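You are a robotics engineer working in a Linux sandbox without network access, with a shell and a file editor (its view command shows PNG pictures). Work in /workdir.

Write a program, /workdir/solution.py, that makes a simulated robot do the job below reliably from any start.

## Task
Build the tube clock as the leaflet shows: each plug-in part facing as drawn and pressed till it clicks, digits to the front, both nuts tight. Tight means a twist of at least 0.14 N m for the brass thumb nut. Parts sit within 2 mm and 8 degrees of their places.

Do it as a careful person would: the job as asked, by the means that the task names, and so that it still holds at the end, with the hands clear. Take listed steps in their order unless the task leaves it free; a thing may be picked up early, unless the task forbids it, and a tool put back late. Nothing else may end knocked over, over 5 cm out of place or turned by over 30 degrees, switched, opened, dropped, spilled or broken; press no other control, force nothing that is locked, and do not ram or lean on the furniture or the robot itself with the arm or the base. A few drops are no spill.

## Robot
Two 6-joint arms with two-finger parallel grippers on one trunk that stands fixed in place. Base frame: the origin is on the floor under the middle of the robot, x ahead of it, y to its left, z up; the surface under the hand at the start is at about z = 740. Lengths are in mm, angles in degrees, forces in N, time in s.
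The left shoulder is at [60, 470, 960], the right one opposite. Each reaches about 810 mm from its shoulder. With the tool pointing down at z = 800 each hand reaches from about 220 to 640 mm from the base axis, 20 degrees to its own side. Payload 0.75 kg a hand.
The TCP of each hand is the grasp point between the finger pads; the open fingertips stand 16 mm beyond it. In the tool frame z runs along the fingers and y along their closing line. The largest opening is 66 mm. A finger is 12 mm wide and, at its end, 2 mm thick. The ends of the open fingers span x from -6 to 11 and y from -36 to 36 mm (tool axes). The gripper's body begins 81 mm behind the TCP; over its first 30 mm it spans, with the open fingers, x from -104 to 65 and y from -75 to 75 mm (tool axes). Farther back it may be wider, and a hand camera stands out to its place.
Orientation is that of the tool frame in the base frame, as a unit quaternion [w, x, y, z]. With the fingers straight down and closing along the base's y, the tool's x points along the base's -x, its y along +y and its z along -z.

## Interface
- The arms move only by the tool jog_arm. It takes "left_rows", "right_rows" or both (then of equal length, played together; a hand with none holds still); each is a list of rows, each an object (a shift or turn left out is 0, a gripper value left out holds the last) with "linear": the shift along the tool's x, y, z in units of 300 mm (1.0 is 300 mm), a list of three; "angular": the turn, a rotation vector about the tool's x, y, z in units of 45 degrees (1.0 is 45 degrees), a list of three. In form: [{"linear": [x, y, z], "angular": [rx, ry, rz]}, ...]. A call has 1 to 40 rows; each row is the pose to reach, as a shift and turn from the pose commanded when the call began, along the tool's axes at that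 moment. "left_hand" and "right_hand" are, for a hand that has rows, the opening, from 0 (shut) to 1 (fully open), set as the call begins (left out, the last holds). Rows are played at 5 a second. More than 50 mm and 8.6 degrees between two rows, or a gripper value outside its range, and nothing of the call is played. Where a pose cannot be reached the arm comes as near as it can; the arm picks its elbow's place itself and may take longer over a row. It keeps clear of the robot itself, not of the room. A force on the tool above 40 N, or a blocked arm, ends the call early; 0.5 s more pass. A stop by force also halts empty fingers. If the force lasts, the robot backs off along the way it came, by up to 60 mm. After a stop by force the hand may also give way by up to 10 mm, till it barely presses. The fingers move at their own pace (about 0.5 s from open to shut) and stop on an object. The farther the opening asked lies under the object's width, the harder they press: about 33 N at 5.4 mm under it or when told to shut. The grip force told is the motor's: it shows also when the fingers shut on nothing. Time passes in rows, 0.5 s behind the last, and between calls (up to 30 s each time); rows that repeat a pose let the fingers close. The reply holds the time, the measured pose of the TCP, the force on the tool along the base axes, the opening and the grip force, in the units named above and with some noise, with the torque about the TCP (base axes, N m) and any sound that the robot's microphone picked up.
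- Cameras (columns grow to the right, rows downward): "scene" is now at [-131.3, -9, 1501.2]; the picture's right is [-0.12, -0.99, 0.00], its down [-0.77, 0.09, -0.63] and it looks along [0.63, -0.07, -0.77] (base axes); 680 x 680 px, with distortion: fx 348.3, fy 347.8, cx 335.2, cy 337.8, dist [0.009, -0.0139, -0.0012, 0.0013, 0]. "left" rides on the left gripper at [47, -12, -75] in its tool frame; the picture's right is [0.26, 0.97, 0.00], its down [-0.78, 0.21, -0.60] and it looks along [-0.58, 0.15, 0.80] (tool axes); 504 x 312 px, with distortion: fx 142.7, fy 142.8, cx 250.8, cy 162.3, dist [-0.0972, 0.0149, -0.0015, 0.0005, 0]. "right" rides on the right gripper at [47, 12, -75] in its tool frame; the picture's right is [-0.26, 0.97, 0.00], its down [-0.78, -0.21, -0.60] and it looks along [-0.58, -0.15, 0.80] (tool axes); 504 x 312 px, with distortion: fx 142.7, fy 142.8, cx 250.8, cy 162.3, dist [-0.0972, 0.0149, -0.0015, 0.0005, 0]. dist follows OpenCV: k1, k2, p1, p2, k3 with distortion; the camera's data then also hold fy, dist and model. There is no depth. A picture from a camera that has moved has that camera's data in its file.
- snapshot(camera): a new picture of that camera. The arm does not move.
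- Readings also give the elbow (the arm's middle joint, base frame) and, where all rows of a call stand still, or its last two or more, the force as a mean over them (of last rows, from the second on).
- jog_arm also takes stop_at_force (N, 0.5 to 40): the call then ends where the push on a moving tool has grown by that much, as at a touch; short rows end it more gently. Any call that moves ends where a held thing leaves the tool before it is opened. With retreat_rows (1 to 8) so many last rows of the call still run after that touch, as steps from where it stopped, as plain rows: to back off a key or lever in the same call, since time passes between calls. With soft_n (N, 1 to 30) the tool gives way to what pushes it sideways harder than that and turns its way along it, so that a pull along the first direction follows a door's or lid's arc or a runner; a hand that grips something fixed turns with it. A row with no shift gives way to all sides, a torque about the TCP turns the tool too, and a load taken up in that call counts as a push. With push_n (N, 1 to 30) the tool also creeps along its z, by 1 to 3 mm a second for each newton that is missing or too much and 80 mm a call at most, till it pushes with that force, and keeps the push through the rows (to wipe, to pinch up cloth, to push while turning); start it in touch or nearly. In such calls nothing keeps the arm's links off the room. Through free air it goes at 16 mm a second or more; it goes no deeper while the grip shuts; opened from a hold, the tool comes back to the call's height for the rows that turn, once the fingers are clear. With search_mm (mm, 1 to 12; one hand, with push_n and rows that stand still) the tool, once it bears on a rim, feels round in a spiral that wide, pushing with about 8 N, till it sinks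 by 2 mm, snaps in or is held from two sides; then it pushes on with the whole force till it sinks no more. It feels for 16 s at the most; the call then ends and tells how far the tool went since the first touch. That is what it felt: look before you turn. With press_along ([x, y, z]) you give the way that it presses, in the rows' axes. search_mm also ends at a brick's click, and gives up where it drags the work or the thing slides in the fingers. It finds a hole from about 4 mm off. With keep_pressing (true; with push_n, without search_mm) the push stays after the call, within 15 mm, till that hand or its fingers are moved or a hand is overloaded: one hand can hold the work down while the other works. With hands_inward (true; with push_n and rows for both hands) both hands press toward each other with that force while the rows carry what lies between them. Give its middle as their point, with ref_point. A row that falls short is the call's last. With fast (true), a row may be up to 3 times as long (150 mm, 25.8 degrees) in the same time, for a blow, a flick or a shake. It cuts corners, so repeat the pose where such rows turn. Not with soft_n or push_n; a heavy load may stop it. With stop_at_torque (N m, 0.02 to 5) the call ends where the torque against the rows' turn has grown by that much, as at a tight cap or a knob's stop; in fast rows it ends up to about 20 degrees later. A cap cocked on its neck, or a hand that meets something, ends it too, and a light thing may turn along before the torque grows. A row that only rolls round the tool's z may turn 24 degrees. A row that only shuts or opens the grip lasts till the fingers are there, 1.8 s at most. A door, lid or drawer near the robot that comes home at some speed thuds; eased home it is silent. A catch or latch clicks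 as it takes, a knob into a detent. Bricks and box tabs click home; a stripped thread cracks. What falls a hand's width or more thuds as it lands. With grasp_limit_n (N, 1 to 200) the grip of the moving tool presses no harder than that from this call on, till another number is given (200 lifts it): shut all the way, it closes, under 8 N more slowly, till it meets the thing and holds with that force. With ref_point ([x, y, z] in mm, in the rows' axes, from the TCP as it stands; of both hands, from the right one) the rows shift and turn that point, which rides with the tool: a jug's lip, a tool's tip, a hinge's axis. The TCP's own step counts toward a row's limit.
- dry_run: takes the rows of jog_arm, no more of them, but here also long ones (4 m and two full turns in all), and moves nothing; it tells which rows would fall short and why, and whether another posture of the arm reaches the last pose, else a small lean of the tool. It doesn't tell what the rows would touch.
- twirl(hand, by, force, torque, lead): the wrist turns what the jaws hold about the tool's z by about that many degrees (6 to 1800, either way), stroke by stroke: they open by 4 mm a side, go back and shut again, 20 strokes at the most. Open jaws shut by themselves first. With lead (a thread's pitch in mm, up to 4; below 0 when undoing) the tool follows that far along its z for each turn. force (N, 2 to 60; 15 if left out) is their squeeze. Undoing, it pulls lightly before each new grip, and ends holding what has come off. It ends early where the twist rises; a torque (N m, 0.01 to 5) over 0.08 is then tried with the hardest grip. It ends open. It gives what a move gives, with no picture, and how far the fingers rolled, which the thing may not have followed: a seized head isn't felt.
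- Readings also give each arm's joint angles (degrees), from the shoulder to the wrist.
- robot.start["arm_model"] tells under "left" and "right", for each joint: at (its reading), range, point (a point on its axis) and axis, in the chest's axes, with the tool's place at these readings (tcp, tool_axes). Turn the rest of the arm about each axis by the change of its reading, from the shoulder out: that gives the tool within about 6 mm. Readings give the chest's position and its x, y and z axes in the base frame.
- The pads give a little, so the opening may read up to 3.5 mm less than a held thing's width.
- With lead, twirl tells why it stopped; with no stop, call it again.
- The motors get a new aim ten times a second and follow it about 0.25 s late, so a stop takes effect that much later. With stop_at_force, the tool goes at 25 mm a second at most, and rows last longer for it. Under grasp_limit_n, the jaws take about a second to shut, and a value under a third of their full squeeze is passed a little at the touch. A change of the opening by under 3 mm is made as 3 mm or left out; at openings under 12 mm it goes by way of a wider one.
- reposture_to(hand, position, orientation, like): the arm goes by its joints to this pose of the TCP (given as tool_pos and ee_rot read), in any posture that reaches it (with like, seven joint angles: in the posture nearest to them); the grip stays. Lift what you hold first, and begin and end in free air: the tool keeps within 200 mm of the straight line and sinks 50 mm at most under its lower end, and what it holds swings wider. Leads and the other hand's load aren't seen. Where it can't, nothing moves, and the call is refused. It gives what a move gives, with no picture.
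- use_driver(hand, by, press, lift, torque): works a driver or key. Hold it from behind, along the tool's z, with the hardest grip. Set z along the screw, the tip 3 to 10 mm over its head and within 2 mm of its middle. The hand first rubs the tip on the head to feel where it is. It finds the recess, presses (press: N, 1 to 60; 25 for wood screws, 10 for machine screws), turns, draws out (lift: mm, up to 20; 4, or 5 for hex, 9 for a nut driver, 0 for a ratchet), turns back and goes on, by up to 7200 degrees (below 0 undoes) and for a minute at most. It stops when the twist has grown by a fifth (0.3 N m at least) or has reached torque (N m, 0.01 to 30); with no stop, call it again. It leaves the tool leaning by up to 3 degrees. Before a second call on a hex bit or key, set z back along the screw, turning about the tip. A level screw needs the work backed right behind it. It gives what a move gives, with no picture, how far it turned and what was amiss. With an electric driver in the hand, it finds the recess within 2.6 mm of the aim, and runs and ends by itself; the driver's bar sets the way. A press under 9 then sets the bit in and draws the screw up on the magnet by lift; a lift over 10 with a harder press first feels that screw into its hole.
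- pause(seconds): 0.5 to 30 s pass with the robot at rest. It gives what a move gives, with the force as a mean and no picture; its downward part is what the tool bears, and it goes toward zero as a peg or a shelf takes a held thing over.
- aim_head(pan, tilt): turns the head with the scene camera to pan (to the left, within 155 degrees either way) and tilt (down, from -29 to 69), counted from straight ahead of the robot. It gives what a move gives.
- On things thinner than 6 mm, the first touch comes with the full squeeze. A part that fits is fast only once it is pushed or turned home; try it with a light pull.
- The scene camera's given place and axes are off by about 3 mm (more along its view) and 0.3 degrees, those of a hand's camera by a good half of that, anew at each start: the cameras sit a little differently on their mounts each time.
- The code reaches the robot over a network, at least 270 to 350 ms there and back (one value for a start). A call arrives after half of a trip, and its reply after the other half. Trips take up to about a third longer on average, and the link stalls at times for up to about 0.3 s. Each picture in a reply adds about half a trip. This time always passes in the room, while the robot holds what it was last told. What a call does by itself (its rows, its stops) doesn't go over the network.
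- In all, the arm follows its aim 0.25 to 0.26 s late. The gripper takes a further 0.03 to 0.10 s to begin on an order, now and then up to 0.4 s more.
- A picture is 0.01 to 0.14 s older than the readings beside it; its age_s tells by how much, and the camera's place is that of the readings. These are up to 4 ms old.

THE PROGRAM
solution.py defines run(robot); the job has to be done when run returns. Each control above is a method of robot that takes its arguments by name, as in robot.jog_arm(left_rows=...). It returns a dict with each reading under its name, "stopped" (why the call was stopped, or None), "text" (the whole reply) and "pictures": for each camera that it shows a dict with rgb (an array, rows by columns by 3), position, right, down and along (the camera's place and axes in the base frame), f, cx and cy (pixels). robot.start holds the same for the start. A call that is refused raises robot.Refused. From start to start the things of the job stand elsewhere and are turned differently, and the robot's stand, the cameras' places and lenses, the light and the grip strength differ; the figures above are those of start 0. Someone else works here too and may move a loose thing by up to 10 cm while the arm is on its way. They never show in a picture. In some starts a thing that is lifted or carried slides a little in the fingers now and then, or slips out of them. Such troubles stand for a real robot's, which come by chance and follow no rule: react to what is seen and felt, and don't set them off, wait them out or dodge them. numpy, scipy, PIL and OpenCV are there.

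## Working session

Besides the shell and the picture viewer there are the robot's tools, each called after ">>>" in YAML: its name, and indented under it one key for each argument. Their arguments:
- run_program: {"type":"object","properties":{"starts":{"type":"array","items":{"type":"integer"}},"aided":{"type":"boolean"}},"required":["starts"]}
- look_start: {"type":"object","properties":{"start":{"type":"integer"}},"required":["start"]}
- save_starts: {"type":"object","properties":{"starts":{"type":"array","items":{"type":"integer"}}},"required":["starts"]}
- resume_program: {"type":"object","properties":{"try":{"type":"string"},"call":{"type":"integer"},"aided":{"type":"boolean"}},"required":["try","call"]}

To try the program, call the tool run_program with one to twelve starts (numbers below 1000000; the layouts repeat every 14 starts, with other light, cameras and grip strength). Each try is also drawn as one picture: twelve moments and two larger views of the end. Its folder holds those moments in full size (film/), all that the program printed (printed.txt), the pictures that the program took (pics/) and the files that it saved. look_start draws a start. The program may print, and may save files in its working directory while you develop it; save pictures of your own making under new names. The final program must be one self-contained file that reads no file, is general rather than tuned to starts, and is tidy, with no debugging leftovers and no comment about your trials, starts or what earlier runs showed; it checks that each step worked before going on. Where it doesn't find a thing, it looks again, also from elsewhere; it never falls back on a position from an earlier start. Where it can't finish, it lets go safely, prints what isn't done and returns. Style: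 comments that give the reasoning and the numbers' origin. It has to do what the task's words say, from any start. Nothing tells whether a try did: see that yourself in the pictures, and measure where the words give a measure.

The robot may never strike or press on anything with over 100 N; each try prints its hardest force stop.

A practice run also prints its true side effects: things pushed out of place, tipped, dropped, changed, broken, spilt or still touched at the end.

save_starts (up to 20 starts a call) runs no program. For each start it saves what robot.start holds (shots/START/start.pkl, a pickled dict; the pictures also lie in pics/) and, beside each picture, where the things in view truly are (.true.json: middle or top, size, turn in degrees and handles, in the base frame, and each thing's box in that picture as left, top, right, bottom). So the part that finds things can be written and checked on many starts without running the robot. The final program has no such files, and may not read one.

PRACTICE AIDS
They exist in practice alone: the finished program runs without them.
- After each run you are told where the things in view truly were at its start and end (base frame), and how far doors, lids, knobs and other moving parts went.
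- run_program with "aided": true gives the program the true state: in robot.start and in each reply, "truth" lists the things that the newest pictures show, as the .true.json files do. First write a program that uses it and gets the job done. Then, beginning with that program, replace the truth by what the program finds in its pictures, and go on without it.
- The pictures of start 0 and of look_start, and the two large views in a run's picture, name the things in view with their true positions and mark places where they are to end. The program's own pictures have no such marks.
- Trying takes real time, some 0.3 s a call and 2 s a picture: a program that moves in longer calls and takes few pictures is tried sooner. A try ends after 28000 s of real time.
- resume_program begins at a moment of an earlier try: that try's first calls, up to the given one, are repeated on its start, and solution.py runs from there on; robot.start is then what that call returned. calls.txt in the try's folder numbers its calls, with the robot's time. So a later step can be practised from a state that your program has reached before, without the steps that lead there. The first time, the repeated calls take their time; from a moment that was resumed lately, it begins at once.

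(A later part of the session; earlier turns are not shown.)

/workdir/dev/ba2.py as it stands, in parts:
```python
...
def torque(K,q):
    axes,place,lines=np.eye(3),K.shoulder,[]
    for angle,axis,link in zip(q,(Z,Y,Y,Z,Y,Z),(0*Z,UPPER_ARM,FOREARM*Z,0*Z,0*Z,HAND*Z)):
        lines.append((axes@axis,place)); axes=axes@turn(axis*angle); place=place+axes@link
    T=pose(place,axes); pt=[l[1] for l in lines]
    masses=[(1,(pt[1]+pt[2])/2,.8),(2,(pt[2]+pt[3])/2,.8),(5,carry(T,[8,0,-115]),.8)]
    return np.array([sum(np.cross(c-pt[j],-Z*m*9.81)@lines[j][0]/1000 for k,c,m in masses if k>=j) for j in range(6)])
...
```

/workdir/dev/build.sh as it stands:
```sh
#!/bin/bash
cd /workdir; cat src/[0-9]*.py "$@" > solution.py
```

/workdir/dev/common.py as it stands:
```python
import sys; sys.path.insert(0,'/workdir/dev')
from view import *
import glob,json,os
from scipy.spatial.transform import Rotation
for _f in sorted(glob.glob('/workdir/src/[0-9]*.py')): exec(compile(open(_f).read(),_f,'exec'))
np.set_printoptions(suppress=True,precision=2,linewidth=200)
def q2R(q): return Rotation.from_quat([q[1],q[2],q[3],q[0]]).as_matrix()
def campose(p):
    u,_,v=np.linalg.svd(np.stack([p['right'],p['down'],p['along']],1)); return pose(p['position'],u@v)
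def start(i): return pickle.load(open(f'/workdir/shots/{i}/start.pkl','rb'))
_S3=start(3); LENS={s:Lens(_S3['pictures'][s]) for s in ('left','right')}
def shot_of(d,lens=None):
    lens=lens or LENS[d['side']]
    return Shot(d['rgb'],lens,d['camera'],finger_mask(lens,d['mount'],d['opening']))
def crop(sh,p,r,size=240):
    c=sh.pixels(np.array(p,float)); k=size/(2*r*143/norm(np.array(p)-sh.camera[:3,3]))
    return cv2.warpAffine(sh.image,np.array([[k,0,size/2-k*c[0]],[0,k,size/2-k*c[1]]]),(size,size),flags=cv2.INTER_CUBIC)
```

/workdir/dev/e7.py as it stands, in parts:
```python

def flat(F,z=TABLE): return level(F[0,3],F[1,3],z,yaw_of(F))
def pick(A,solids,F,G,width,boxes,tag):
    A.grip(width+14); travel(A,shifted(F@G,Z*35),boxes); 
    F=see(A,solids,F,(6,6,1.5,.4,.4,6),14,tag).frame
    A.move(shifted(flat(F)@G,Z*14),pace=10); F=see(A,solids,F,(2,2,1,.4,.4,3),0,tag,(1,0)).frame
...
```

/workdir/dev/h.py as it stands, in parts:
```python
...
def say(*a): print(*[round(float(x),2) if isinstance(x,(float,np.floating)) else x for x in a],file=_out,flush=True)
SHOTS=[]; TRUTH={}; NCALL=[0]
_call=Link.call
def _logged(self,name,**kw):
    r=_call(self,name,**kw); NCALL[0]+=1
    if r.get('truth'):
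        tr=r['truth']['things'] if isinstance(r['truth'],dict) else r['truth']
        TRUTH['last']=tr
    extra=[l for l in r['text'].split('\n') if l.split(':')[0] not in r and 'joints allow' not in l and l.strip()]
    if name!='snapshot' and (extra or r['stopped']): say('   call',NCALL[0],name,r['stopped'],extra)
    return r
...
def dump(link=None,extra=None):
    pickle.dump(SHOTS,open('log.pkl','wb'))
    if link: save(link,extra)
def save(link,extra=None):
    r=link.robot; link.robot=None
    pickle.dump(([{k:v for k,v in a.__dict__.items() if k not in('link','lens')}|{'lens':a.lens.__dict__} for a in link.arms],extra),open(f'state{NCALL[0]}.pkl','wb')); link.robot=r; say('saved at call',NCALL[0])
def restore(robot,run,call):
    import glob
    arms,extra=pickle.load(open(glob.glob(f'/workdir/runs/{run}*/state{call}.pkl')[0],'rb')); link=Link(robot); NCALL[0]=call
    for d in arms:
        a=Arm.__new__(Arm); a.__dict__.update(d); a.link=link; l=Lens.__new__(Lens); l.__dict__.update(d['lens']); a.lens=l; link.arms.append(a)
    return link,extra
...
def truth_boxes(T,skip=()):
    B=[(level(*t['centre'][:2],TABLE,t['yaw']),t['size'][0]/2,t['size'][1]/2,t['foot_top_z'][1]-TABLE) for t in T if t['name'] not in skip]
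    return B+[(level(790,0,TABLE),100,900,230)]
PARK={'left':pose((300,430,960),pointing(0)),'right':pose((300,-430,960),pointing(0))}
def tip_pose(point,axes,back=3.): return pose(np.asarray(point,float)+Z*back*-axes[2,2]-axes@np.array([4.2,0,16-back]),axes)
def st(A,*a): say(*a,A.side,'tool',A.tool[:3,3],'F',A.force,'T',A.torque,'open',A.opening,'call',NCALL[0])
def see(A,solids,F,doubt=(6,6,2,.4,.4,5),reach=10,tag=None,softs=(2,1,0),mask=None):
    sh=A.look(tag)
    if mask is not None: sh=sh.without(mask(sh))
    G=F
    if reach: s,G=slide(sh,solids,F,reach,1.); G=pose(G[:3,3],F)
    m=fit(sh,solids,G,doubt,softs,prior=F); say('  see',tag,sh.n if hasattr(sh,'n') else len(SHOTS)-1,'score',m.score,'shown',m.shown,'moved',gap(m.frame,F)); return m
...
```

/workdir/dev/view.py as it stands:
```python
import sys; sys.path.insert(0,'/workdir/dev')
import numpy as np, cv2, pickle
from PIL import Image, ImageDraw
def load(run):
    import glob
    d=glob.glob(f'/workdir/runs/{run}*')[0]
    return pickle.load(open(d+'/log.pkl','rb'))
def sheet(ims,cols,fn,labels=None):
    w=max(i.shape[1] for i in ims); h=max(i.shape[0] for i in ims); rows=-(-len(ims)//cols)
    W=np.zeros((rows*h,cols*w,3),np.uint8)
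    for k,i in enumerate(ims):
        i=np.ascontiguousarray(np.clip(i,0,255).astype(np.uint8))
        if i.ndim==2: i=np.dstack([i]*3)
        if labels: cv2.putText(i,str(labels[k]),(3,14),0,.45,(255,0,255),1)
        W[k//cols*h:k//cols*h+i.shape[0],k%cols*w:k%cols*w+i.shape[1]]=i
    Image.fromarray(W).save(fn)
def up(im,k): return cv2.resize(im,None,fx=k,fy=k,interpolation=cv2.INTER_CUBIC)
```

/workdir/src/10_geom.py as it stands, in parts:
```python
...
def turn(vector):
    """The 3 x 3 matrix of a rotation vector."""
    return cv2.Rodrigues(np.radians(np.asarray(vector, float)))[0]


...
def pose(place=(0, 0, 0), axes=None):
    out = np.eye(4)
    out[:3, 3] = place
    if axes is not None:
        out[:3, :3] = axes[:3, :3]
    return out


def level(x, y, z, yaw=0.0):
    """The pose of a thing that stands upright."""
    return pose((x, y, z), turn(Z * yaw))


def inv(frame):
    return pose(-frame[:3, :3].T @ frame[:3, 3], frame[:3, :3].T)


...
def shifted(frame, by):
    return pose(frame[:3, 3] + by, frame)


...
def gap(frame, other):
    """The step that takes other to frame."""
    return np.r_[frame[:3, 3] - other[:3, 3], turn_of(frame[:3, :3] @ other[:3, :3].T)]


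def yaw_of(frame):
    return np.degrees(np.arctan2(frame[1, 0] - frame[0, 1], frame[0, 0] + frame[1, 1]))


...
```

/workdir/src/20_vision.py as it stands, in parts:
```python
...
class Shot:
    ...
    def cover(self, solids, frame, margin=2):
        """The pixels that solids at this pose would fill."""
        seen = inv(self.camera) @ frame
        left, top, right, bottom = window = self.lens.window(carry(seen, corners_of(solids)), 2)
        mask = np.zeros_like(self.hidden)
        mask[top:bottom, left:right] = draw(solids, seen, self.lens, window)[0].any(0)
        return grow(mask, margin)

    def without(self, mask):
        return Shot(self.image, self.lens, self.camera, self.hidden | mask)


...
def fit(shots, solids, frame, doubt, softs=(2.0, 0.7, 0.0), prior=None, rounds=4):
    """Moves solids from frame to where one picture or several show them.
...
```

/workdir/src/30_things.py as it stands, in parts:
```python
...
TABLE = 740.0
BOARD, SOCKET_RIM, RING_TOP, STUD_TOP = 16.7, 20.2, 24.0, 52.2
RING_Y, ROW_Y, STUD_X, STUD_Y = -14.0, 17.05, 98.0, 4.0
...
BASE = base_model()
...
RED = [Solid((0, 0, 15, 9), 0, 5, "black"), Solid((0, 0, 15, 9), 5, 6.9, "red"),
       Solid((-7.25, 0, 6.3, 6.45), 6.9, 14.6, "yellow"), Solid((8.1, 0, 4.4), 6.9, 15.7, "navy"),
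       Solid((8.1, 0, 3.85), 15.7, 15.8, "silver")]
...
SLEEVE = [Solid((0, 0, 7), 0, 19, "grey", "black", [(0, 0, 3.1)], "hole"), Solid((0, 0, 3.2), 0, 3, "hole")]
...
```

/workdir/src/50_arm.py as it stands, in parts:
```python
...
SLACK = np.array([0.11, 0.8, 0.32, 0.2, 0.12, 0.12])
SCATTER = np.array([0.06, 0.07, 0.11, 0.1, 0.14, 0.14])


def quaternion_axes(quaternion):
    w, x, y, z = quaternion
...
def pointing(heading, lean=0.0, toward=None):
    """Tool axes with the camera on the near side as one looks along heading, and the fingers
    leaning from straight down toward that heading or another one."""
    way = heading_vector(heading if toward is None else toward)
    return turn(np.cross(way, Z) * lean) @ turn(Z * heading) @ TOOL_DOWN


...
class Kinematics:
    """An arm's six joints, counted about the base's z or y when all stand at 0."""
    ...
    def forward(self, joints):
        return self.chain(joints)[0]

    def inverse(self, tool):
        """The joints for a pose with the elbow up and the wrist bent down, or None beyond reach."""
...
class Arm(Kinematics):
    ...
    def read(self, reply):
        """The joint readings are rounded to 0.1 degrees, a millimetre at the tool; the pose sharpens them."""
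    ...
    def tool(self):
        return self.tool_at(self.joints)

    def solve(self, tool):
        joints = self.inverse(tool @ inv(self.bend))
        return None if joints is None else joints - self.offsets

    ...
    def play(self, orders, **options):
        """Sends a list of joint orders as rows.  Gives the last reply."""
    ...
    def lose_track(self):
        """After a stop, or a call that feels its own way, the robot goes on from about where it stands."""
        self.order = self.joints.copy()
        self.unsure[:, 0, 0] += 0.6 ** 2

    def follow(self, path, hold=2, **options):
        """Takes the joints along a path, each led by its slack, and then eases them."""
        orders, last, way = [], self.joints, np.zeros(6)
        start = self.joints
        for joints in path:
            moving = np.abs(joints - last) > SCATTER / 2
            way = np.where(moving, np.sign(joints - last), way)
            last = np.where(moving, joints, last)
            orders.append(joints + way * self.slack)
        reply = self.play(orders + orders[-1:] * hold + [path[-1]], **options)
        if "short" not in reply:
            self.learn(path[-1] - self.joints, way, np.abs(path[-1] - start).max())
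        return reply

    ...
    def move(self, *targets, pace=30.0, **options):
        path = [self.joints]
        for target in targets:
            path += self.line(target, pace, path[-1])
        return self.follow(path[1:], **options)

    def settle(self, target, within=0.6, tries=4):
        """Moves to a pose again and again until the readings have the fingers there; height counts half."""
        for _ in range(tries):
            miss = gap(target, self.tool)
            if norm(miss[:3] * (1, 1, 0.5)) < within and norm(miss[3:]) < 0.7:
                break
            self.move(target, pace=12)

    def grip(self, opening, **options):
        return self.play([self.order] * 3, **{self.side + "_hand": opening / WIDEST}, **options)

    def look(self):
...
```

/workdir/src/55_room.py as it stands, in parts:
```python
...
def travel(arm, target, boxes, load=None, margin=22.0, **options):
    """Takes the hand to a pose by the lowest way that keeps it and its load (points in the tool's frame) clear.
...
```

View /workdir/runs/014_start3/film.png

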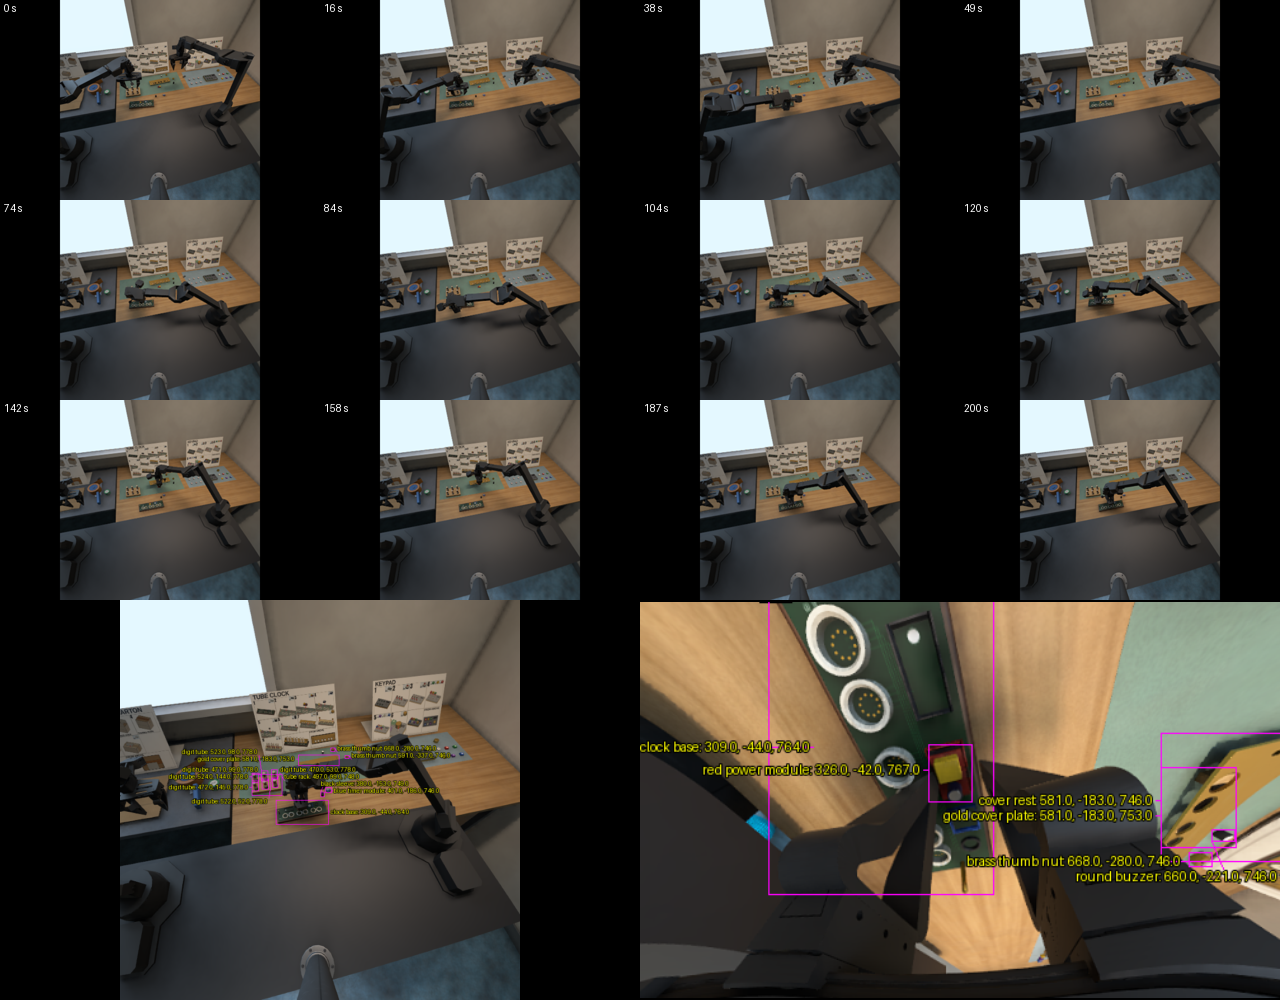

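```bash
cd /workdir; python - <<'EOF'
s=open('dev/h.py').read()
s=s.replace("""    extra=[l for l""","""    if name!='snapshot': CALLS.append(dict(n=NCALL[0],name=name,kw={k:(v[-1] if k.endswith('_rows') else v) for k,v in kw.items()},text=r['text'],arms={a.side:(a.joints.copy(),a.force.copy(),a.torque.copy(),a.opening) for a in self.arms}))
    if r.get('sound') or r.get('sounds') or r.get('heard'): say('   SOUND',r.get('sound'),r.get('sounds'),r.get('heard'))
    for k in r:
        if k not in KEYS: KEYS.add(k); NCALL[0]>2 and len(CALLS)>2 and say('   new key',k,str(r[k])[:200])
    extra=[l for l""")
s=s.replace("SHOTS=[];","SHOTS=[]; CALLS=[]; KEYS=set();")
s=s.replace("""    pickle.dump(SHOTS,open('log.pkl','wb'))""","""    pickle.dump(SHOTS,open('log.pkl','wb')); pickle.dump(CALLS,open('calls.pkl','wb'))""")
s+='''
def flat(F,z=TABLE): return level(F[0,3],F[1,3],z,yaw_of(F))
def tru(name): return [(t['centre'],t['yaw'],t.get('tilt'),t['foot_top_z']) for t in TRUTH['last'] if name in t['name']]
'''
open('dev/h.py','w').write(s)
EOF
cat > dev/e8.py <<'EOF'
def run(robot):
    link,(T,B)=restore(robot,'014',95); L,R=link.arms; B=flat(B)
    P=B@tip_pose((-9,ROW_Y,BOARD+17),pointing(0))
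    R.unsure[:,0,0]+=4
    R.move(shifted(P,Z*40)); R.settle(shifted(P,Z*25),1); R.grip(0); st(R,'shut')
    R.settle(shifted(P,Z*6),.7); R.look('above'); say(tru('red'))
    o=R.order.copy(); j=R.joints.copy(); Q=R.tool
    for d in (8,12,16,20,24,28,32,36):
        r=R.play([o+R.solve(shifted(Q,-Z*d))-j]*5); st(R,'press',d); R.look('press'); say(tru('red'),tru('base'))
        if 'click' in r['text']: say(r['text']); break
    R.play([o]); R.move(shifted(P,Z*50)); R.look('up'); say(tru('red'),tru('base')); save(link,(T,B))
    P=tip_pose((330,-260,TABLE),pointing(40)); R.move(shifted(P,Z*70)); R.move(shifted(P,Z*25)); R.settle(shifted(P,Z*8))
    o=R.order.copy(); j=R.joints.copy(); Q=R.tool
    for d in [(0,0,8),(0,0,12),(0,0,16),(0,0,20),(0,0,26),(6,0,26),(-6,0,26),(0,6,26),(0,-6,26),(0,0,26)]:
        r=R.play([o+R.solve(shifted(Q,-np.array(d)))-j]*5); st(R,'table',d)
    o2=R.order.copy()
    for k in range(6):
        for s in (1,-1):
            R.play([o2+np.eye(6)[k]*s*(1 if k<3 else 2.5)]*5); st(R,'joint',k,s)
    R.play([o]); R.move(shifted(P,Z*50))
    dump(link,(T,B))
EOF
dev/build.sh /workdir/dev/h.py /workdir/dev/e8.py
```

```text
(no output)
```

>>> resume_program:
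  try: "014_start3"
  call: 95
  aided: true

```text
start 3: the program ran to its end; ended at 282 s after 53 calls; force stops 6, the hardest at 60 N; side effects: none; picture: runs/015_start3/film.png
truly, at the start (base frame, mm): clock base middle [342.0, 34.0, 764.0], turned -97.0 degrees; gold cover plate middle [581.0, -183.0, 753.0], turned -87.0 degrees; black sleeve middle [531.0, -321.0, 749.0], turned -61.0 degrees; black sleeve middle [402.0, -107.0, 749.0], turned -158.0 degrees; controller chip middle [601.0, -464.0, 744.0], turned -64.0 degrees; red power module middle [513.0, -164.0, 748.0], turned 82.0 degrees; blue timer module middle [401.0, -186.0, 746.0], turned -144.0 degrees; brass thumb nut middle [591.0, -337.0, 746.0], turned -116.0 degrees; brass thumb nut middle [668.0, -280.0, 746.0], turned -100.0 degrees; digit tube middle [472.0, 145.0, 778.0], turned -83.0 degrees; digit tube middle [471.0, 99.0, 778.0], turned -105.0 degrees; digit tube middle [470.0, 53.0, 778.0], turned -66.0 degrees; digit tube middle [524.0, 144.0, 778.0], turned -96.0 degrees; digit tube middle [523.0, 98.0, 778.0], turned -79.0 degrees; digit tube middle [522.0, 52.0, 778.0], turned -119.0 degrees; tube rack middle [497.0, 99.0, 748.0], turned -91.0 degrees
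truly, at the end (base frame, mm): clock base middle [295.0, -48.0, 764.0], turned -90.0 degrees; gold cover plate middle [581.0, -183.0, 753.0], turned -87.0 degrees; black sleeve middle [380.0, -153.0, 749.0], turned -171.0 degrees; controller chip middle [601.0, -464.0, 744.0], turned -64.0 degrees; red power module middle [315.0, -46.0, 768.0], turned -94.0 degrees; blue timer module middle [401.0, -186.0, 746.0], turned -144.0 degrees; brass thumb nut middle [591.0, -337.0, 746.0], turned -116.0 degrees; brass thumb nut middle [668.0, -280.0, 746.0], turned -100.0 degrees; digit tube middle [472.0, 145.0, 778.0], turned -83.0 degrees; digit tube middle [471.0, 99.0, 778.0], turned -105.0 degrees; digit tube middle [470.0, 53.0, 778.0], turned -66.0 degrees; digit tube middle [524.0, 144.0, 778.0], turned -96.0 degrees; digit tube middle [523.0, 98.0, 778.0], turned -79.0 degrees; digit tube middle [522.0, 52.0, 778.0], turned -119.0 degrees; cover rest middle [581.0, -183.0, 746.0], turned -89.0 degrees; key switch middle [483.0, -501.0, 748.0], turned -81.0 degrees
truly, parts that move: brown shipping carton right bottom flap turns from 90 (shut) to 0 (open) degrees: -0 at the start, -0 to -0 on the way, -0 at the end
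```

```bash
cd /workdir; cat runs/015_start3/out.txt
```

```text
   new key left_mean force [-0.17, 0.06, -0.02]
   new key right_mean force [0.69, 0.93, -0.67]
shut right tool [326.54 -37.72 813.88] F [ 0.6  0.8 -1.1] T [-0.01 -0.02 -0.01] open 0.0 call 98
   new key taken 
[([327.0, -43.0, 768.0], -88.0, 14, [757.0, 778.0])]
press 8 right tool [327.41 -35.83 795.86] F [-0.9 -0.5  1.4] T [-0.09  0.08 -0.01] open 0.0 call 101
[([327.0, -43.0, 768.0], -88.0, 14, [757.0, 778.0])] [([307.0, -45.0, 764.0], -90.0, 0, [740.0, 789.0])]
press 12 right tool [327.78 -35.4  792.79] F [-0.2  1.2  3.7] T [-0.09  0.08 -0.03] open 0.0 call 103
[([327.0, -43.0, 768.0], -88.0, 14, [757.0, 778.0])] [([307.0, -45.0, 764.0], -90.0, 0, [740.0, 789.0])]
press 16 right tool [327.99 -35.25 792.61] F [-0.7 -2.1 10.7] T [-0.16  0.11 -0.02] open 0.0 call 105
[([327.0, -43.0, 768.0], -88.0, 14, [757.0, 778.0])] [([307.0, -45.0, 764.0], -90.0, 0, [740.0, 789.0])]
press 20 right tool [328.21 -34.97 792.53] F [-4.3 -6.1 16.8] T [-0.23  0.12  0.01] open 0.0 call 107
[([327.0, -43.0, 768.0], -88.0, 14, [757.0, 778.0])] [([307.0, -45.0, 764.0], -90.0, 0, [740.0, 789.0])]
press 24 right tool [328.92 -34.48 792.61] F [-5.5 -9.2 22.7] T [-0.22  0.18 -0.03] open 0.0 call 109
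[([328.0, -42.0, 768.0], -87.0, 13, [758.0, 779.0])] [([308.0, -45.0, 765.0], -90.0, 1, [740.0, 789.0])]
press 28 right tool [329.63 -34.24 792.6 ] F [ -7.1 -12.2  25.4] T [-0.3   0.16 -0.01] open 0.0 call 111
[([328.0, -42.0, 768.0], -87.0, 13, [758.0, 779.0])] [([308.0, -45.0, 765.0], -90.0, 1, [740.0, 790.0])]
press 32 right tool [342.22 -34.41 792.81] F [-1.4 -8.8 22.5] T [-0.15  0.07 -0.01] open 0.0 call 113
[([339.0, -42.0, 769.0], -86.0, 8, [760.0, 779.0])] [([319.0, -44.0, 774.0], -90.0, 22, [738.0, 809.0])]
press 36 right tool [345.32 -37.84 779.35] F [ 4.2 -0.8 11.4] T [-0.13  0.07  0.05] open 0.0 call 115
[([335.0, -44.0, 769.0], -89.0, 67, [757.0, 780.0])] [([301.0, -46.0, 764.0], -89.0, 0, [740.0, 789.0])]
[([315.0, -46.0, 768.0], -94.0, 14, [757.0, 778.0])] [([295.0, -48.0, 764.0], -90.0, 0, [740.0, 789.0])]
saved at call 119
table (0, 0, 8) right tool [ 335.51 -255.6   760.52] F [ 0.  -1.2  1.7] T [-0.03  0.11 -0.07] open 0.0 call 125
table (0, 0, 12) right tool [ 335.55 -255.59  756.87] F [-0.9 -2.2  8.6] T [-0.07  0.12 -0.04] open 0.0 call 126
table (0, 0, 16) right tool [ 335.76 -255.6   756.83] F [-5.2 -5.1 18.9] T [-0.13  0.14 -0.02] open 0.0 call 127
table (0, 0, 20) right tool [ 335.84 -255.62  756.76] F [-11.   -8.7  31.2] T [-0.25  0.28  0.  ] open 0.0 call 128
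   new key stops so far 1, the hardest at 47 N
   new key stopped in row 2 (right hand) the force on the tool passed its limit at 47 N (the readings are from after the stop); the commanded pose is now the measured one
   call 129 jog_arm stopped in row 2 (right hand): the force on the tool passed its limit at 47 N (the readings are from after the stop); the commanded pose is now the measured one []
table (0, 0, 26) right tool [ 335.54 -255.62  756.91] F [-0.5  1.   1.5] T [ 0.1  -0.01 -0.04] open 0.0 call 129
   new key stopped in row 3 (right hand) the force on the tool passed its limit at 60 N (the readings are from after the stop); the commanded pose is now the measured one
   call 130 jog_arm stopped in row 3 (right hand): the force on the tool passed its limit at 60 N (the readings are from after the stop); the commanded pose is now the measured one []
table (6, 0, 26) right tool [ 335.34 -255.79  756.91] F [-1.2  0.8  1.2] T [ 0.11 -0.05 -0.05] open 0.0 call 130
   call 131 jog_arm stopped in row 3 (right hand): the force on the tool passed its limit at 55 N (the readings are from after the stop); the commanded pose is now the measured one []
table (-6, 0, 26) right tool [ 335.51 -255.96  756.86] F [-0.7  1.6  2.6] T [ 0.02  0.06 -0.02] open 0.0 call 131
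   call 132 jog_arm stopped in row 3 (right hand): the force on the tool passed its limit at 46 N (the readings are from after the stop); the commanded pose is now the measured one []
table (0, 6, 26) right tool [ 335.29 -256.08  756.96] F [-1.4 -1.2  1.8] T [ 0.09 -0.04 -0.06] open 0.0 call 132
   call 133 jog_arm stopped in row 3 (right hand): the force on the tool passed its limit at 46 N (the readings are from after the stop); the commanded pose is now the measured one []
table (0, -6, 26) right tool [ 335.54 -256.12  756.91] F [-0.8  0.8  3.1] T [ 0.05 -0.01 -0.02] open 0.0 call 133
   call 134 jog_arm stopped in row 3 (right hand): the force on the tool passed its limit at 50 N (the readings are from after the stop); the commanded pose is now the measured one []
table (0, 0, 26) right tool [ 335.55 -256.04  756.92] F [-1.6  0.2  3. ] T [ 0.07 -0.02  0.01] open 0.0 call 134
joint 0 1 right tool [ 335.47 -255.81  756.95] F [ 1.9 -2.8  4.5] T [-0.13  0.09  0.02] open 0.0 call 135
joint 0 -1 right tool [ 337.6  -258.39  756.95] F [-0.6  1.8  3.3] T [-0.12  0.13 -0.04] open 0.0 call 136
joint 1 1 right tool [ 337.7  -258.29  756.95] F [-0.9 -4.1 13.7] T [-0.12  0.13  0.01] open 0.0 call 137
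joint 1 -1 right tool [ 336.64 -256.94  757.92] F [ 1.1  1.9 -2.9] T [-0.04  0.13 -0.01] open 0.0 call 138
joint 2 1 right tool [ 333.85 -258.57  756.75] F [2.9 2.6 7. ] T [-0.07  0.13 -0.07] open 0.0 call 139
joint 2 -1 right tool [ 341.12 -252.84  760.42] F [ 0.  -1.   0.9] T [-0.05  0.09 -0.04] open 0.0 call 140
joint 3 1 right tool [ 335.45 -251.44  759.06] F [ 0.6  0.3 -0.2] T [-0.06  0.06  0.03] open 0.0 call 141
joint 3 -1 right tool [ 340.88 -258.91  758.98] F [ 0.1 -1.   1.2] T [ 0.06 -0.08 -0.06] open 0.0 call 142
joint 4 1 right tool [ 330.88 -259.98  758.66] F [-0.1 -0.4  1.6] T [ 0.06 -0.1   0.  ] open 0.0 call 143
joint 4 -1 right tool [ 343.29 -250.5   758.98] F [-0.5 -1.5  1.8] T [-0.03 -0.02  0.04] open 0.0 call 144
joint 5 1 right tool [ 337.23 -255.3   758.42] F [-0.8 -0.4 -0.9] T [ 0.05 -0.04  0.  ] open 0.0 call 145
joint 5 -1 right tool [ 337.41 -255.02  758.36] F [0.7 1.1 1.6] T [-0.07  0.1  -0.02] open 0.0 call 146
saved at call 148
```

```bash
cd /workdir; cat > dev/k1.py <<'EOF'
from common import *
C=pickle.load(open('/workdir/runs/015_start3/calls.pkl','rb'))
K=Kinematics((60,-470,960))
print(C[5]['text'])
# rebuild order chain from the stop at call 134 (commanded = measured) and relative chains before
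def tau(c):
    j,F,T,o=c['arms']['right']; J=K.chain(j)[1].copy(); 
    return J[:3].T@F*180/np.pi/1000+J[3:].T@T
def chain(cs,P):
    out=[]
    for c in cs:
        r=c['kw']['right_rows']; P=P@pose(np.array(r['linear'])*300,turn(np.array(r['angular'])*45)); out.append(K.inverse(P))
    return out
by={c['n']:c for c in C}
cs=[by[n] for n in range(135,149)]; O=chain(cs,K.forward(by[134]['arms']['right'][0]))
for c,o in zip(cs,O): print(c['n'],o-c['arms']['right'][0],tau(c))
cs=[c for c in C if 100<=c['n']<=128]; O=chain(cs,K.forward(by[98]['arms']['right'][0])) if 0 else chain([c for c in C if 99<=c['n']<=128],K.forward(by[98]['arms']['right'][0]))
cs=[c for c in C if 99<=c['n']<=128]
E=np.array([o-c['arms']['right'][0] for c,o in zip(cs,O)]); Tq=np.array([tau(c) for c in cs])
for c,e,t in zip(cs,E,Tq): print(c['n'],e,t)
for k in range(6):
    p=np.polyfit(E[:,k],Tq[:,k],1); print(k,p,np.std(Tq[:,k]-np.polyval(p,E[:,k])))
EOF
cd dev; python k1.py
```

```text
t: 211.5
left_tool_pos: [294.9, 422.6, 958.8]
left_ee_rot: [0.002, -0.013, 0.999, -0.038]
left_wrist_force: [0.3, 0.2, -0.4]
left_mean force: [-0.04, 0.04, -0.01]
left_torque: [0.03, -0.01, -0.03]
left_opening: 66.0
left_grip_force: 0.1
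left_joint angles: [7.8, -19.7, 0.0, 130.1, 4.7, 68.8, 7.6]
left_elbow: [14.9, 476.0, 1263.1]
right_tool_pos: [328.3, -32.1, 791.6]
right_ee_rot: [0.011, 0.724, 0.69, 0.01]
right_wrist_force: [-0.2, 1.2, 3.7]
right_mean force: [0.1, 0.12, 2.47]
right_torque: [-0.09, 0.08, -0.03]
right_opening: 0.0
right_grip_force: 21.5
right_joint angles: [59.1, 43.3, 0.0, 76.0, -1.7, 59.9, 152.6]
right_elbow: [187.9, -255.9, 1138.1]
right joints allow a turn about the tool's z of: [20.0, -320.0]
chest position: [-0.1, 0.0, 960.0]
chest axes: [[1.0, 0.0, 0.0], [0.0, 1.0, 0.0], [0.0, 0.0, 1.0]]
head pan, tilt: [-12.5, 55.4]
135 [ 0.98  0.01 -0.01 -0.06  0.03  0.62] [-1.16 -1.37 -0.49 -0.42  0.21 -0.02]
136 [-0.35  0.02 -0.04 -0.47  0.13  0.53] [ 0.59 -1.11 -0.66  0.21  0.04  0.04]
137 [ 0.59  1.01 -0.02 -0.28  0.12  0.43] [-0.94 -3.96 -0.67 -0.32  0.8  -0.01]
138 [ 0.16 -0.81 -0.05  0.23  0.01 -0.28] [ 0.28  0.73 -0.3   0.12 -0.28  0.01]
139 [0.12 0.23 0.45 0.12 0.17 0.01] [ 0.03 -3.08 -2.77  0.07 -0.64  0.07]
140 [ 0.11  0.23 -0.31  0.1   0.04 -0.09] [-0.32 -0.09  0.22 -0.04  0.23  0.04]
141 [0.1  0.25 0.18 0.14 0.1  0.12] [-0.02  0.02 -0.18 -0.05 -0.05 -0.03]
142 [ 0.04  0.26  0.12  0.41  0.14 -0.3 ] [-0.36 -0.41 -0.06 -0.04  0.02  0.06]
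143 [ 0.06  0.25  0.08 -0.08  0.29  0.51] [-0.09 -0.6  -0.23 -0.04 -0.04  0.  ]
144 [ 0.09  0.23  0.1  -0.1  -0.21  0.52] [-0.28 -0.38  0.28 -0.14  0.25 -0.04]
145 [ 0.09  0.2   0.09 -0.09  0.09  0.23] [0.06 0.43 0.48 0.03 0.11 0.  ]
146 [ 0.1   0.19  0.09 -0.1   0.22  0.1 ] [ 0.14 -0.69 -0.7   0.06 -0.13  0.02]
147 [ 0.09 -0.81 -0.02  0.11  0.45  0.11] [-0.19  0.57 -0.12 -0.04 -0.29  0.01]
148 [ 0.09 -0.07 -0.15 -0.02  0.35  0.03] [-0.19  0.18 -0.56 -0.02 -0.36  0.04]
99 [ 0.01  0.13 -0.09 -0.04  0.01  0.04] [-0.32 -0.23 -0.71 -0.11 -0.46  0.01]
101 [-0.01  0.9   0.09 -0.   -0.26  0.02] [ 0.25 -0.45  0.05  0.11  0.29  0.01]
103 [-0.01  1.02  0.06  0.02 -0.17  0.01] [ 0.38 -1.94 -1.18  0.15 -0.08  0.03]
105 [ 0.01  1.43  0.1  -0.   -0.53  0.02] [-0.28 -4.94 -1.89 -0.1   0.59  0.02]
107 [ 0.02  1.85  0.14 -0.   -0.89 -0.01] [ 0.26 -7.12 -1.62  0.02  1.69 -0.02]
109 [ 0.03  2.28  0.2   0.07 -1.17  0.01] [-0.1  -9.6  -2.04 -0.03  2.33  0.02]
111 [ 0.08  2.72  0.2   0.1  -1.43 -0.01] [ -0.19 -10.38  -1.54  -0.13   3.04   0.  ]
113 [ 1.13  2.9   0.73  0.52 -0.66  0.12] [ -1.88 -10.2   -3.14  -0.71   1.59   0.  ]
115 [ 1.59  1.9   0.62  0.63  0.   -0.06] [-2.01 -6.08 -3.45 -0.77 -0.25 -0.06]
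117 [-0.01 -0.68  0.05  0.21  0.33 -0.05] [ 0.35 -0.3  -1.79  0.04 -1.3  -0.03]
118 [-0.06  0.31 -0.38  0.02  0.13 -0.15] [ 0.1   0.45  0.49  0.06  0.17 -0.01]
120 [ 0.14  0.74 -0.37 -0.54  0.54  0.52] [ 0.14  0.03 -0.26  0.06 -0.16  0.02]
121 [ 0.22  0.24 -0.33 -1.06  0.36  0.83] [-0.11  0.4  -0.21 -0.01 -0.25  0.01]
122 [ 0.18  0.19 -0.34 -1.14  0.13  0.99] [ 0.1   0.85  0.82  0.04  0.15 -0.01]
123 [ 0.18  0.59 -0.32 -1.06  0.07  0.8 ] [ 0.15  0.54  0.89 -0.    0.3  -0.04]
124 [ 0.07  0.36 -0.27 -0.87  0.15  0.55] [-0.37 -0.23 -0.68 -0.1  -0.26  0.03]
125 [ 0.09  1.11 -0.29 -0.84  0.24  0.67] [-0.4  -0.34  0.15 -0.02  0.26  0.07]
126 [ 0.07  1.17 -0.3  -0.81  0.19  0.67] [-0.46 -2.45 -0.37 -0.09  0.54  0.04]
127 [ 0.17  1.83 -0.31 -1.13 -0.43  1.08] [-0.32 -4.95  0.28 -0.09  1.61  0.02]
128 [ 0.18  2.46 -0.27 -1.16 -1.19  1.17] [-0.05 -7.69  1.46 -0.03  3.13 -0.01]
0 [-1.41  0.05] 0.2673299558741582
1 [-3.77  1.19] 1.484295693290189
2 [-3.61 -0.93] 0.5987582962577411
3 [-0.18 -0.15] 0.2056289169286238
4 [-1.89  0.21] 0.4773483947523687
5 [0.01 0.  ] 0.026454538514455544
```

```bash
cd /workdir; python - <<'EOF'
s=open('src/50_arm.py').read()
s=s.replace("""SCATTER = np.array([0.06, 0.07, 0.11, 0.1, 0.14, 0.14])
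""","""SCATTER = np.array([0.06, 0.07, 0.11, 0.1, 0.14, 0.14])
# N m for each degree by which an order leads its joint, from force readings against a fixed stop.
STIFFNESS = np.array([1.6, 4.6, 4.0, 1.0, 2.1, 0.6])
""")
s=s.replace("""    def grip(self, opening""","""    def lead(self, force, torque=(0, 0, 0)):
        \"\"\"By how much the orders must lead the joints for the tool to exert this force and torque.\"\"\"
        jacobian = self.chain(self.joints)[1]
        return (np.degrees(force) @ jacobian[:3] / 1000 + np.asarray(torque) @ jacobian[3:]) / STIFFNESS

    def press(self, force, at=(0, 0, 0), rows=6, ease=True, **options):
        \"\"\"Builds up a force at a point of the tool.  A plain order to go down would push sideways too, half as hard.\"\"\"
        lead = self.lead(force, np.cross(self.tool[:3, :3] @ at, force) / 1000)
        lead += np.clip(lead, -self.slack, self.slack) * 0.7
        start, end = self.order, self.joints + lead
        ramp = [start + (end - start) * (k + 1) / rows for k in range(rows)]
        return self.play(ramp + [end] * 3, **options)

    def ease(self):
        \"\"\"Takes all push off the tool, so that it does not spring aside when it comes free.\"\"\"
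        return self.play([(self.order + self.joints) / 2] + [self.joints] * 3)

    def grip(self, opening""")
open('src/50_arm.py','w').write(s)
s=open('dev/h.py').read()
s=s.replace("np.array([4.2,0,16-back])","np.array([4.2,0,17-back])")
s+='''
def over(A,solids,H,B,seat,tag,base=None):
    sh=A.look(tag)
    mp=fit(sh,solids,A.tool@H,(1,1,1,2,2,2),(1,0)); H=inv(A.tool)@mp.frame
    mb=fit(sh.without(sh.cover(solids,mp.frame)),base or BASE,B,(3,3,3,1.5,1.5,2),(1.5,.7,0))
    say('  over',sh.n,'part',mp.score,'base',mb.score,mb.shown,'base moved',gap(mb.frame,B),'rel',gap(inv(mb.frame)@mp.frame,seat))
    return H,mb.frame
'''
open('dev/h.py','w').write(s)
EOF
cat > dev/e9.py <<'EOF'
def run(robot):
    link,(T,B,H)=restore(robot,'014',84); L,R=link.arms
    seat=level(-2,ROW_Y,BOARD)
    R.move(shifted(B@seat@inv(H),Z*0),pace=2); st(R,'in'); H,B=over(R,RED,H,B,seat,'in'); say(tru('red'),tru('base'))
    for n in (8,15,22):
        r=R.press(-Z*n,(4,0,17)); st(R,'push',n); H,B=over(R,RED,H,B,seat,'push'); say(tru('red'),tru('base'))
    R.ease(); st(R,'eased'); R.grip(26); st(R,'open'); R.look('open'); say(tru('red'),tru('base'))
    R.move(shifted(R.tool,Z*22),pace=5); st(R,'up'); R.look('up'); say(tru('red'),tru('base'))
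    R.grip(0); save(link,(T,B))
    P=B@tip_pose((-6,ROW_Y,BOARD+16),pointing(0))
    R.settle(shifted(P,Z*7),.7); R.move(P,pace=3); st(R,'touch'); R.look('touch'); say(tru('red'),tru('base'))
    for n in (5,10,15,20,25,30):
        r=R.press(-Z*n,(4,0,17)); st(R,'push',n); R.look('push'); say(tru('red'),tru('base'))
        if 'click' in r['text']: say(r['text']); break
    R.ease(); R.move(shifted(R.tool,Z*30),pace=5); R.look('up'); say(tru('red'),tru('base'))
    dump(link,(T,B))
EOF
dev/build.sh /workdir/dev/h.py /workdir/dev/e9.py
```

```text
(no output)
```

>>> resume_program:
  try: "014_start3"
  call: 84
  aided: true

```text
start 3: the program ran to its end; ended at 232 s after 33 calls; force stops 0; side effects: none; picture: runs/016_start3/film.png
truly, at the start (base frame, mm): clock base middle [342.0, 34.0, 764.0], turned -97.0 degrees; gold cover plate middle [581.0, -183.0, 753.0], turned -87.0 degrees; black sleeve middle [531.0, -321.0, 749.0], turned -61.0 degrees; black sleeve middle [402.0, -107.0, 749.0], turned -158.0 degrees; controller chip middle [601.0, -464.0, 744.0], turned -64.0 degrees; red power module middle [513.0, -164.0, 748.0], turned 82.0 degrees; blue timer module middle [401.0, -186.0, 746.0], turned -144.0 degrees; brass thumb nut middle [591.0, -337.0, 746.0], turned -116.0 degrees; brass thumb nut middle [668.0, -280.0, 746.0], turned -100.0 degrees; digit tube middle [472.0, 145.0, 778.0], turned -83.0 degrees; digit tube middle [471.0, 99.0, 778.0], turned -105.0 degrees; digit tube middle [470.0, 53.0, 778.0], turned -66.0 degrees; digit tube middle [524.0, 144.0, 778.0], turned -96.0 degrees; digit tube middle [523.0, 98.0, 778.0], turned -79.0 degrees; digit tube middle [522.0, 52.0, 778.0], turned -119.0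 degrees; tube rack middle [497.0, 99.0, 748.0], turned -91.0 degrees
truly, at the end (base frame, mm): clock base middle [307.0, -45.0, 764.0], turned -90.0 degrees; gold cover plate middle [581.0, -183.0, 753.0], turned -87.0 degrees; black sleeve middle [531.0, -321.0, 749.0], turned -61.0 degrees; black sleeve middle [380.0, -153.0, 749.0], turned -171.0 degrees; controller chip middle [601.0, -464.0, 744.0], turned -64.0 degrees; red power module middle [324.0, -43.0, 766.0], turned -88.0 degrees; blue timer module middle [401.0, -186.0, 746.0], turned -144.0 degrees; round buzzer middle [660.0, -221.0, 746.0], turned 159.0 degrees; brass thumb nut middle [591.0, -337.0, 746.0], turned -116.0 degrees; brass thumb nut middle [668.0, -280.0, 746.0], turned -100.0 degrees; digit tube middle [472.0, 145.0, 778.0], turned -83.0 degrees; digit tube middle [471.0, 99.0, 778.0], turned -105.0 degrees; digit tube middle [470.0, 53.0, 778.0], turned -66.0 degrees; digit tube middle [524.0, 144.0, 778.0], turned -96.0 degrees; digit tube middle [523.0, 98.0, 778.0], turned -79.0 degrees; digit tube middle [522.0, 52.0, 778.0], turned -119.0 degrees
truly, parts that move: brown shipping carton right bottom flap turns from 90 (shut) to 0 (open) degrees: -0 at the start, -0 to -0 on the way, -0 at the end
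```

```bash
cd /workdir; cat runs/016_start3/out.txt
```

```text
in right tool [323.95 -45.77 782.69] F [-0.8 -2.5  6.1] T [-0.15  0.11  0.02] open 17.2 call 85
  over 0 part 0.68 base 0.82 0.81 base moved [ 0.24  0.01  0.05  0.02 -0.04 -0.06] rel [-0.19  0.95  2.84 -0.54 -3.    0.48]
[([325.0, -44.0, 769.0], -88.0, 3, [760.0, 778.0])] [([306.0, -47.0, 764.0], -90.0, 0, [740.0, 789.0])]
push 8 right tool [323.44 -45.6  780.88] F [-1.4 -2.5 12.6] T [ 0.06  0.   -0.03] open 17.2 call 87
  over 1 part 0.7 base 0.81 0.81 base moved [ 0.93  1.08 -0.02  0.08 -0.07  0.14] rel [ 0.65 -0.28  0.81 -0.06 -2.59  0.2 ]
[([324.0, -44.0, 767.0], -88.0, 3, [758.0, 776.0])] [([307.0, -46.0, 764.0], -90.0, 0, [740.0, 789.0])]
   SOUND None None snap
   new key heard snap
push 15 right tool [323.6  -45.72 779.76] F [-1.1 -2.2 20.5] T [ 0.06  0.1  -0.03] open 17.2 call 89
  over 2 part 0.75 base 0.8 0.81 base moved [ 0.13 -0.03  0.06  0.05  0.04  0.  ] rel [ 0.85 -0.46  0.12 -1.65 -1.43  0.  ]
[([324.0, -44.0, 766.0], -88.0, 0, [758.0, 774.0])] [([307.0, -46.0, 764.0], -90.0, 0, [740.0, 789.0])]
push 22 right tool [323.83 -45.63 778.99] F [-0.6 -1.7 28.8] T [0.06 0.2  0.  ] open 17.2 call 91
  over 3 part 0.75 base 0.79 0.81 base moved [ 0.13  0.11  0.   -0.    0.01  0.01] rel [ 0.74 -0.36  0.12 -1.42 -0.67  0.22]
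[([324.0, -44.0, 766.0], -88.0, 0, [758.0, 774.0])] [([307.0, -46.0, 764.0], -90.0, 0, [740.0, 789.0])]
eased right tool [323.59 -44.58 779.2 ] F [-1.9 -3.6 -2. ] T [-0.04 -0.03  0.02] open 17.2 call 93
open right tool [324.04 -43.11 780.56] F [-1.9 -2.9 -0.4] T [ 0.08 -0.05  0.01] open 26.2 call 94
[([324.0, -43.0, 766.0], -88.0, 0, [758.0, 774.0])] [([307.0, -45.0, 764.0], -90.0, 0, [740.0, 789.0])]
up right tool [324.35 -41.8  799.74] F [-0.9 -0.7 -0.3] T [ 0.09 -0.02  0.02] open 26.2 call 96
[([324.0, -43.0, 766.0], -88.0, 0, [758.0, 774.0])] [([307.0, -45.0, 764.0], -90.0, 0, [740.0, 789.0])]
saved at call 98
touch right tool [325.07 -43.6  790.16] F [ 0.8  1.2 -0.2] T [-0.09  0.04  0.  ] open 0.0 call 101
[([324.0, -43.0, 766.0], -88.0, 0, [758.0, 774.0])] [([307.0, -45.0, 764.0], -90.0, 0, [740.0, 789.0])]
push 5 right tool [325.04 -43.82 790.12] F [-1.2 -1.2  8.1] T [-0.11  0.05  0.01] open 0.0 call 103
[([324.0, -43.0, 766.0], -88.0, 0, [758.0, 774.0])] [([307.0, -45.0, 764.0], -90.0, 0, [740.0, 789.0])]
push 10 right tool [325.2  -43.64 790.02] F [-2.2 -2.8 16.1] T [ 0.17 -0.09  0.02] open 0.0 call 105
[([324.0, -43.0, 766.0], -88.0, 0, [758.0, 774.0])] [([307.0, -45.0, 764.0], -90.0, 0, [740.0, 789.0])]
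push 15 right tool [325.28 -43.56 790.05] F [-1.7 -2.5 21.8] T [ 0.02  0.09 -0.02] open 0.0 call 107
[([324.0, -43.0, 766.0], -88.0, 0, [758.0, 774.0])] [([307.0, -45.0, 764.0], -90.0, 0, [740.0, 789.0])]
push 20 right tool [325.41 -43.43 790.03] F [-2.7 -5.3 24.8] T [ 0.18 -0.08  0.04] open 0.0 call 109
[([324.0, -43.0, 766.0], -88.0, 0, [758.0, 774.0])] [([307.0, -45.0, 764.0], -90.0, 0, [740.0, 789.0])]
push 25 right tool [325.37 -43.49 790.01] F [-2.5 -4.4 29.4] T [ 0.25 -0.01 -0.01] open 0.0 call 111
[([324.0, -43.0, 766.0], -88.0, 0, [758.0, 774.0])] [([307.0, -45.0, 764.0], -90.0, 0, [740.0, 789.0])]
push 30 right tool [325.47 -43.5  789.96] F [-1.3 -4.6 33.1] T [ 0.28 -0.07  0.02] open 0.0 call 113
[([324.0, -43.0, 766.0], -88.0, 0, [758.0, 774.0])] [([307.0, -45.0, 764.0], -90.0, 0, [740.0, 789.0])]
[([324.0, -43.0, 766.0], -88.0, 0, [758.0, 774.0])] [([307.0, -45.0, 764.0], -90.0, 0, [740.0, 789.0])]
saved at call 117
```

```bash
cd /workdir; python - <<'EOF'
s=open('src/50_arm.py').read()
s=s.replace("""    def follow(self""","""    def regain(self):
        \"\"\"A call that feels its own way leaves the orders where it got to; the motors' force tells where that is.\"\"\"
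        self.order = self.joints - self.lead(self.force, self.torque)
        self.unsure[:, 0, 0] += 0.5 ** 2

    def follow(self""")
s=s.replace("After a stop, or a call that feels its own way, the robot goes on from about where it stands.","After a stop the robot goes on from where it stands.")
open('src/50_arm.py','w').write(s)
s=open('dev/h.py').read()
s+='''
def pick(A,solids,F,G,width,boxes,tag,round=False):
    A.grip(width+14); travel(A,shifted(F@G,Z*35),boxes); y=.01 if round else 1
    F=see(A,solids,F,(6,6,1.5,.4,.4,6*y),14,tag).frame
    A.move(shifted(flat(F)@G,Z*14),pace=10); F=see(A,solids,F,(2,2,1,.4,.4,3*y),0,tag,(1,0)).frame
    A.move(flat(F)@G,pace=4)
    A.settle(flat(F)@G,.8,2); st(A,'down',gap(A.tool,flat(F)@G))
    A.grip(0); st(A,'shut'); H=inv(A.tool)@flat(F); H[1,3]=0
    A.move(shifted(A.tool,Z*40),pace=12); st(A,'up')
    m=see(A,solids,A.tool@H,(2,2,.5,1,1,4*y),0,tag+' held'); H=inv(A.tool)@m.frame
    say('in hand',gap(H,inv(G)))
    return H
def over2(A,solids,H,B,seat,tag,base=None):
    sh=A.look(tag); mb=fit(sh.without(sh.cover(solids,A.tool@H)),base or BASE,B,(3,3,1,.3,.3,2),(1.5,.7,0))
    say('  over',sh.n,'base',mb.score,mb.shown,'base moved',gap(mb.frame,B),'rel',gap(inv(mb.frame)@A.tool@H,seat))
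    return mb.frame
def unpress(A):
    A.regain(); A.ease(); st(A,'eased')
'''
open('dev/h.py','w').write(s)
EOF
cat > dev/e10.py <<'EOF'
def run(robot):
    link,(T,B)=restore(robot,'016',117); L,R=link.arms; B=flat(B)
    boxes=truth_boxes(T,('clock base',))+[(B,110,35,53)]
    G=tip_pose((0,0,7),pointing(0))
    for k,(xy,side) in enumerate([((380,-153),1),((531,-321),-1)]):
        F=level(*xy,TABLE,60); H=pick(R,SLEEVE,F,G,14,boxes,'sleeve',True)
        seat=level(side*STUD_X,STUD_Y,STUD_TOP,180)
        travel(R,shifted(B@seat@inv(H),Z*22),boxes)
        B=over2(R,SLEEVE,H,B,seat,'over')
        for off in ([(0,1.5),(1.5,0),(0,0)] if k==0 else [(2.5,0)]):
            s2=shifted(seat,(*off,0))
            R.move(shifted(B@s2@inv(H),Z*5),pace=5); B=over2(R,SLEEVE,H,B,seat,'over'); R.settle(shifted(B@s2@inv(H),Z*3),.5,3); B=over2(R,SLEEVE,H,B,seat,'over'); say(tru('sleeve'),tru('base'))
            if k==0:
                R.move(shifted(B@s2@inv(H),-Z*9),pace=2); st(R,'down',off); B=over2(R,SLEEVE,H,B,seat,'in'); say(tru('sleeve'),tru('base'))
                if off!=(0,0): R.move(shifted(B@s2@inv(H),Z*8),pace=3)
            else:
                save(link,(T,B,H))
                r=R.play([R.order]*3,push_n=6,search_mm=4); say(r['text'][-600:]); st(R,'search'); unpress(R); B=over2(R,SLEEVE,H,B,seat,'in'); say(tru('sleeve'),tru('base'))
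        rel=gap(inv(B)@R.tool@H,seat)
        if rel[2]>-5:
            r=R.play([R.order]*3,push_n=6,search_mm=4); say(r['text'][-600:]); st(R,'search'); unpress(R); B=over2(R,SLEEVE,H,B,seat,'in'); say(tru('sleeve'),tru('base'))
        R.move(shifted(B@seat@inv(H),-Z*(STUD_TOP-19)),pace=4); st(R,'bottom'); R.ease(); R.grip(30); R.move(shifted(R.tool,Z*50),pace=10); R.look('done'); say(tru('sleeve'),tru('base'))
    dump(link,(T,B))
EOF
dev/build.sh /workdir/dev/h.py /workdir/dev/e10.py
```

```text
(no output)
```

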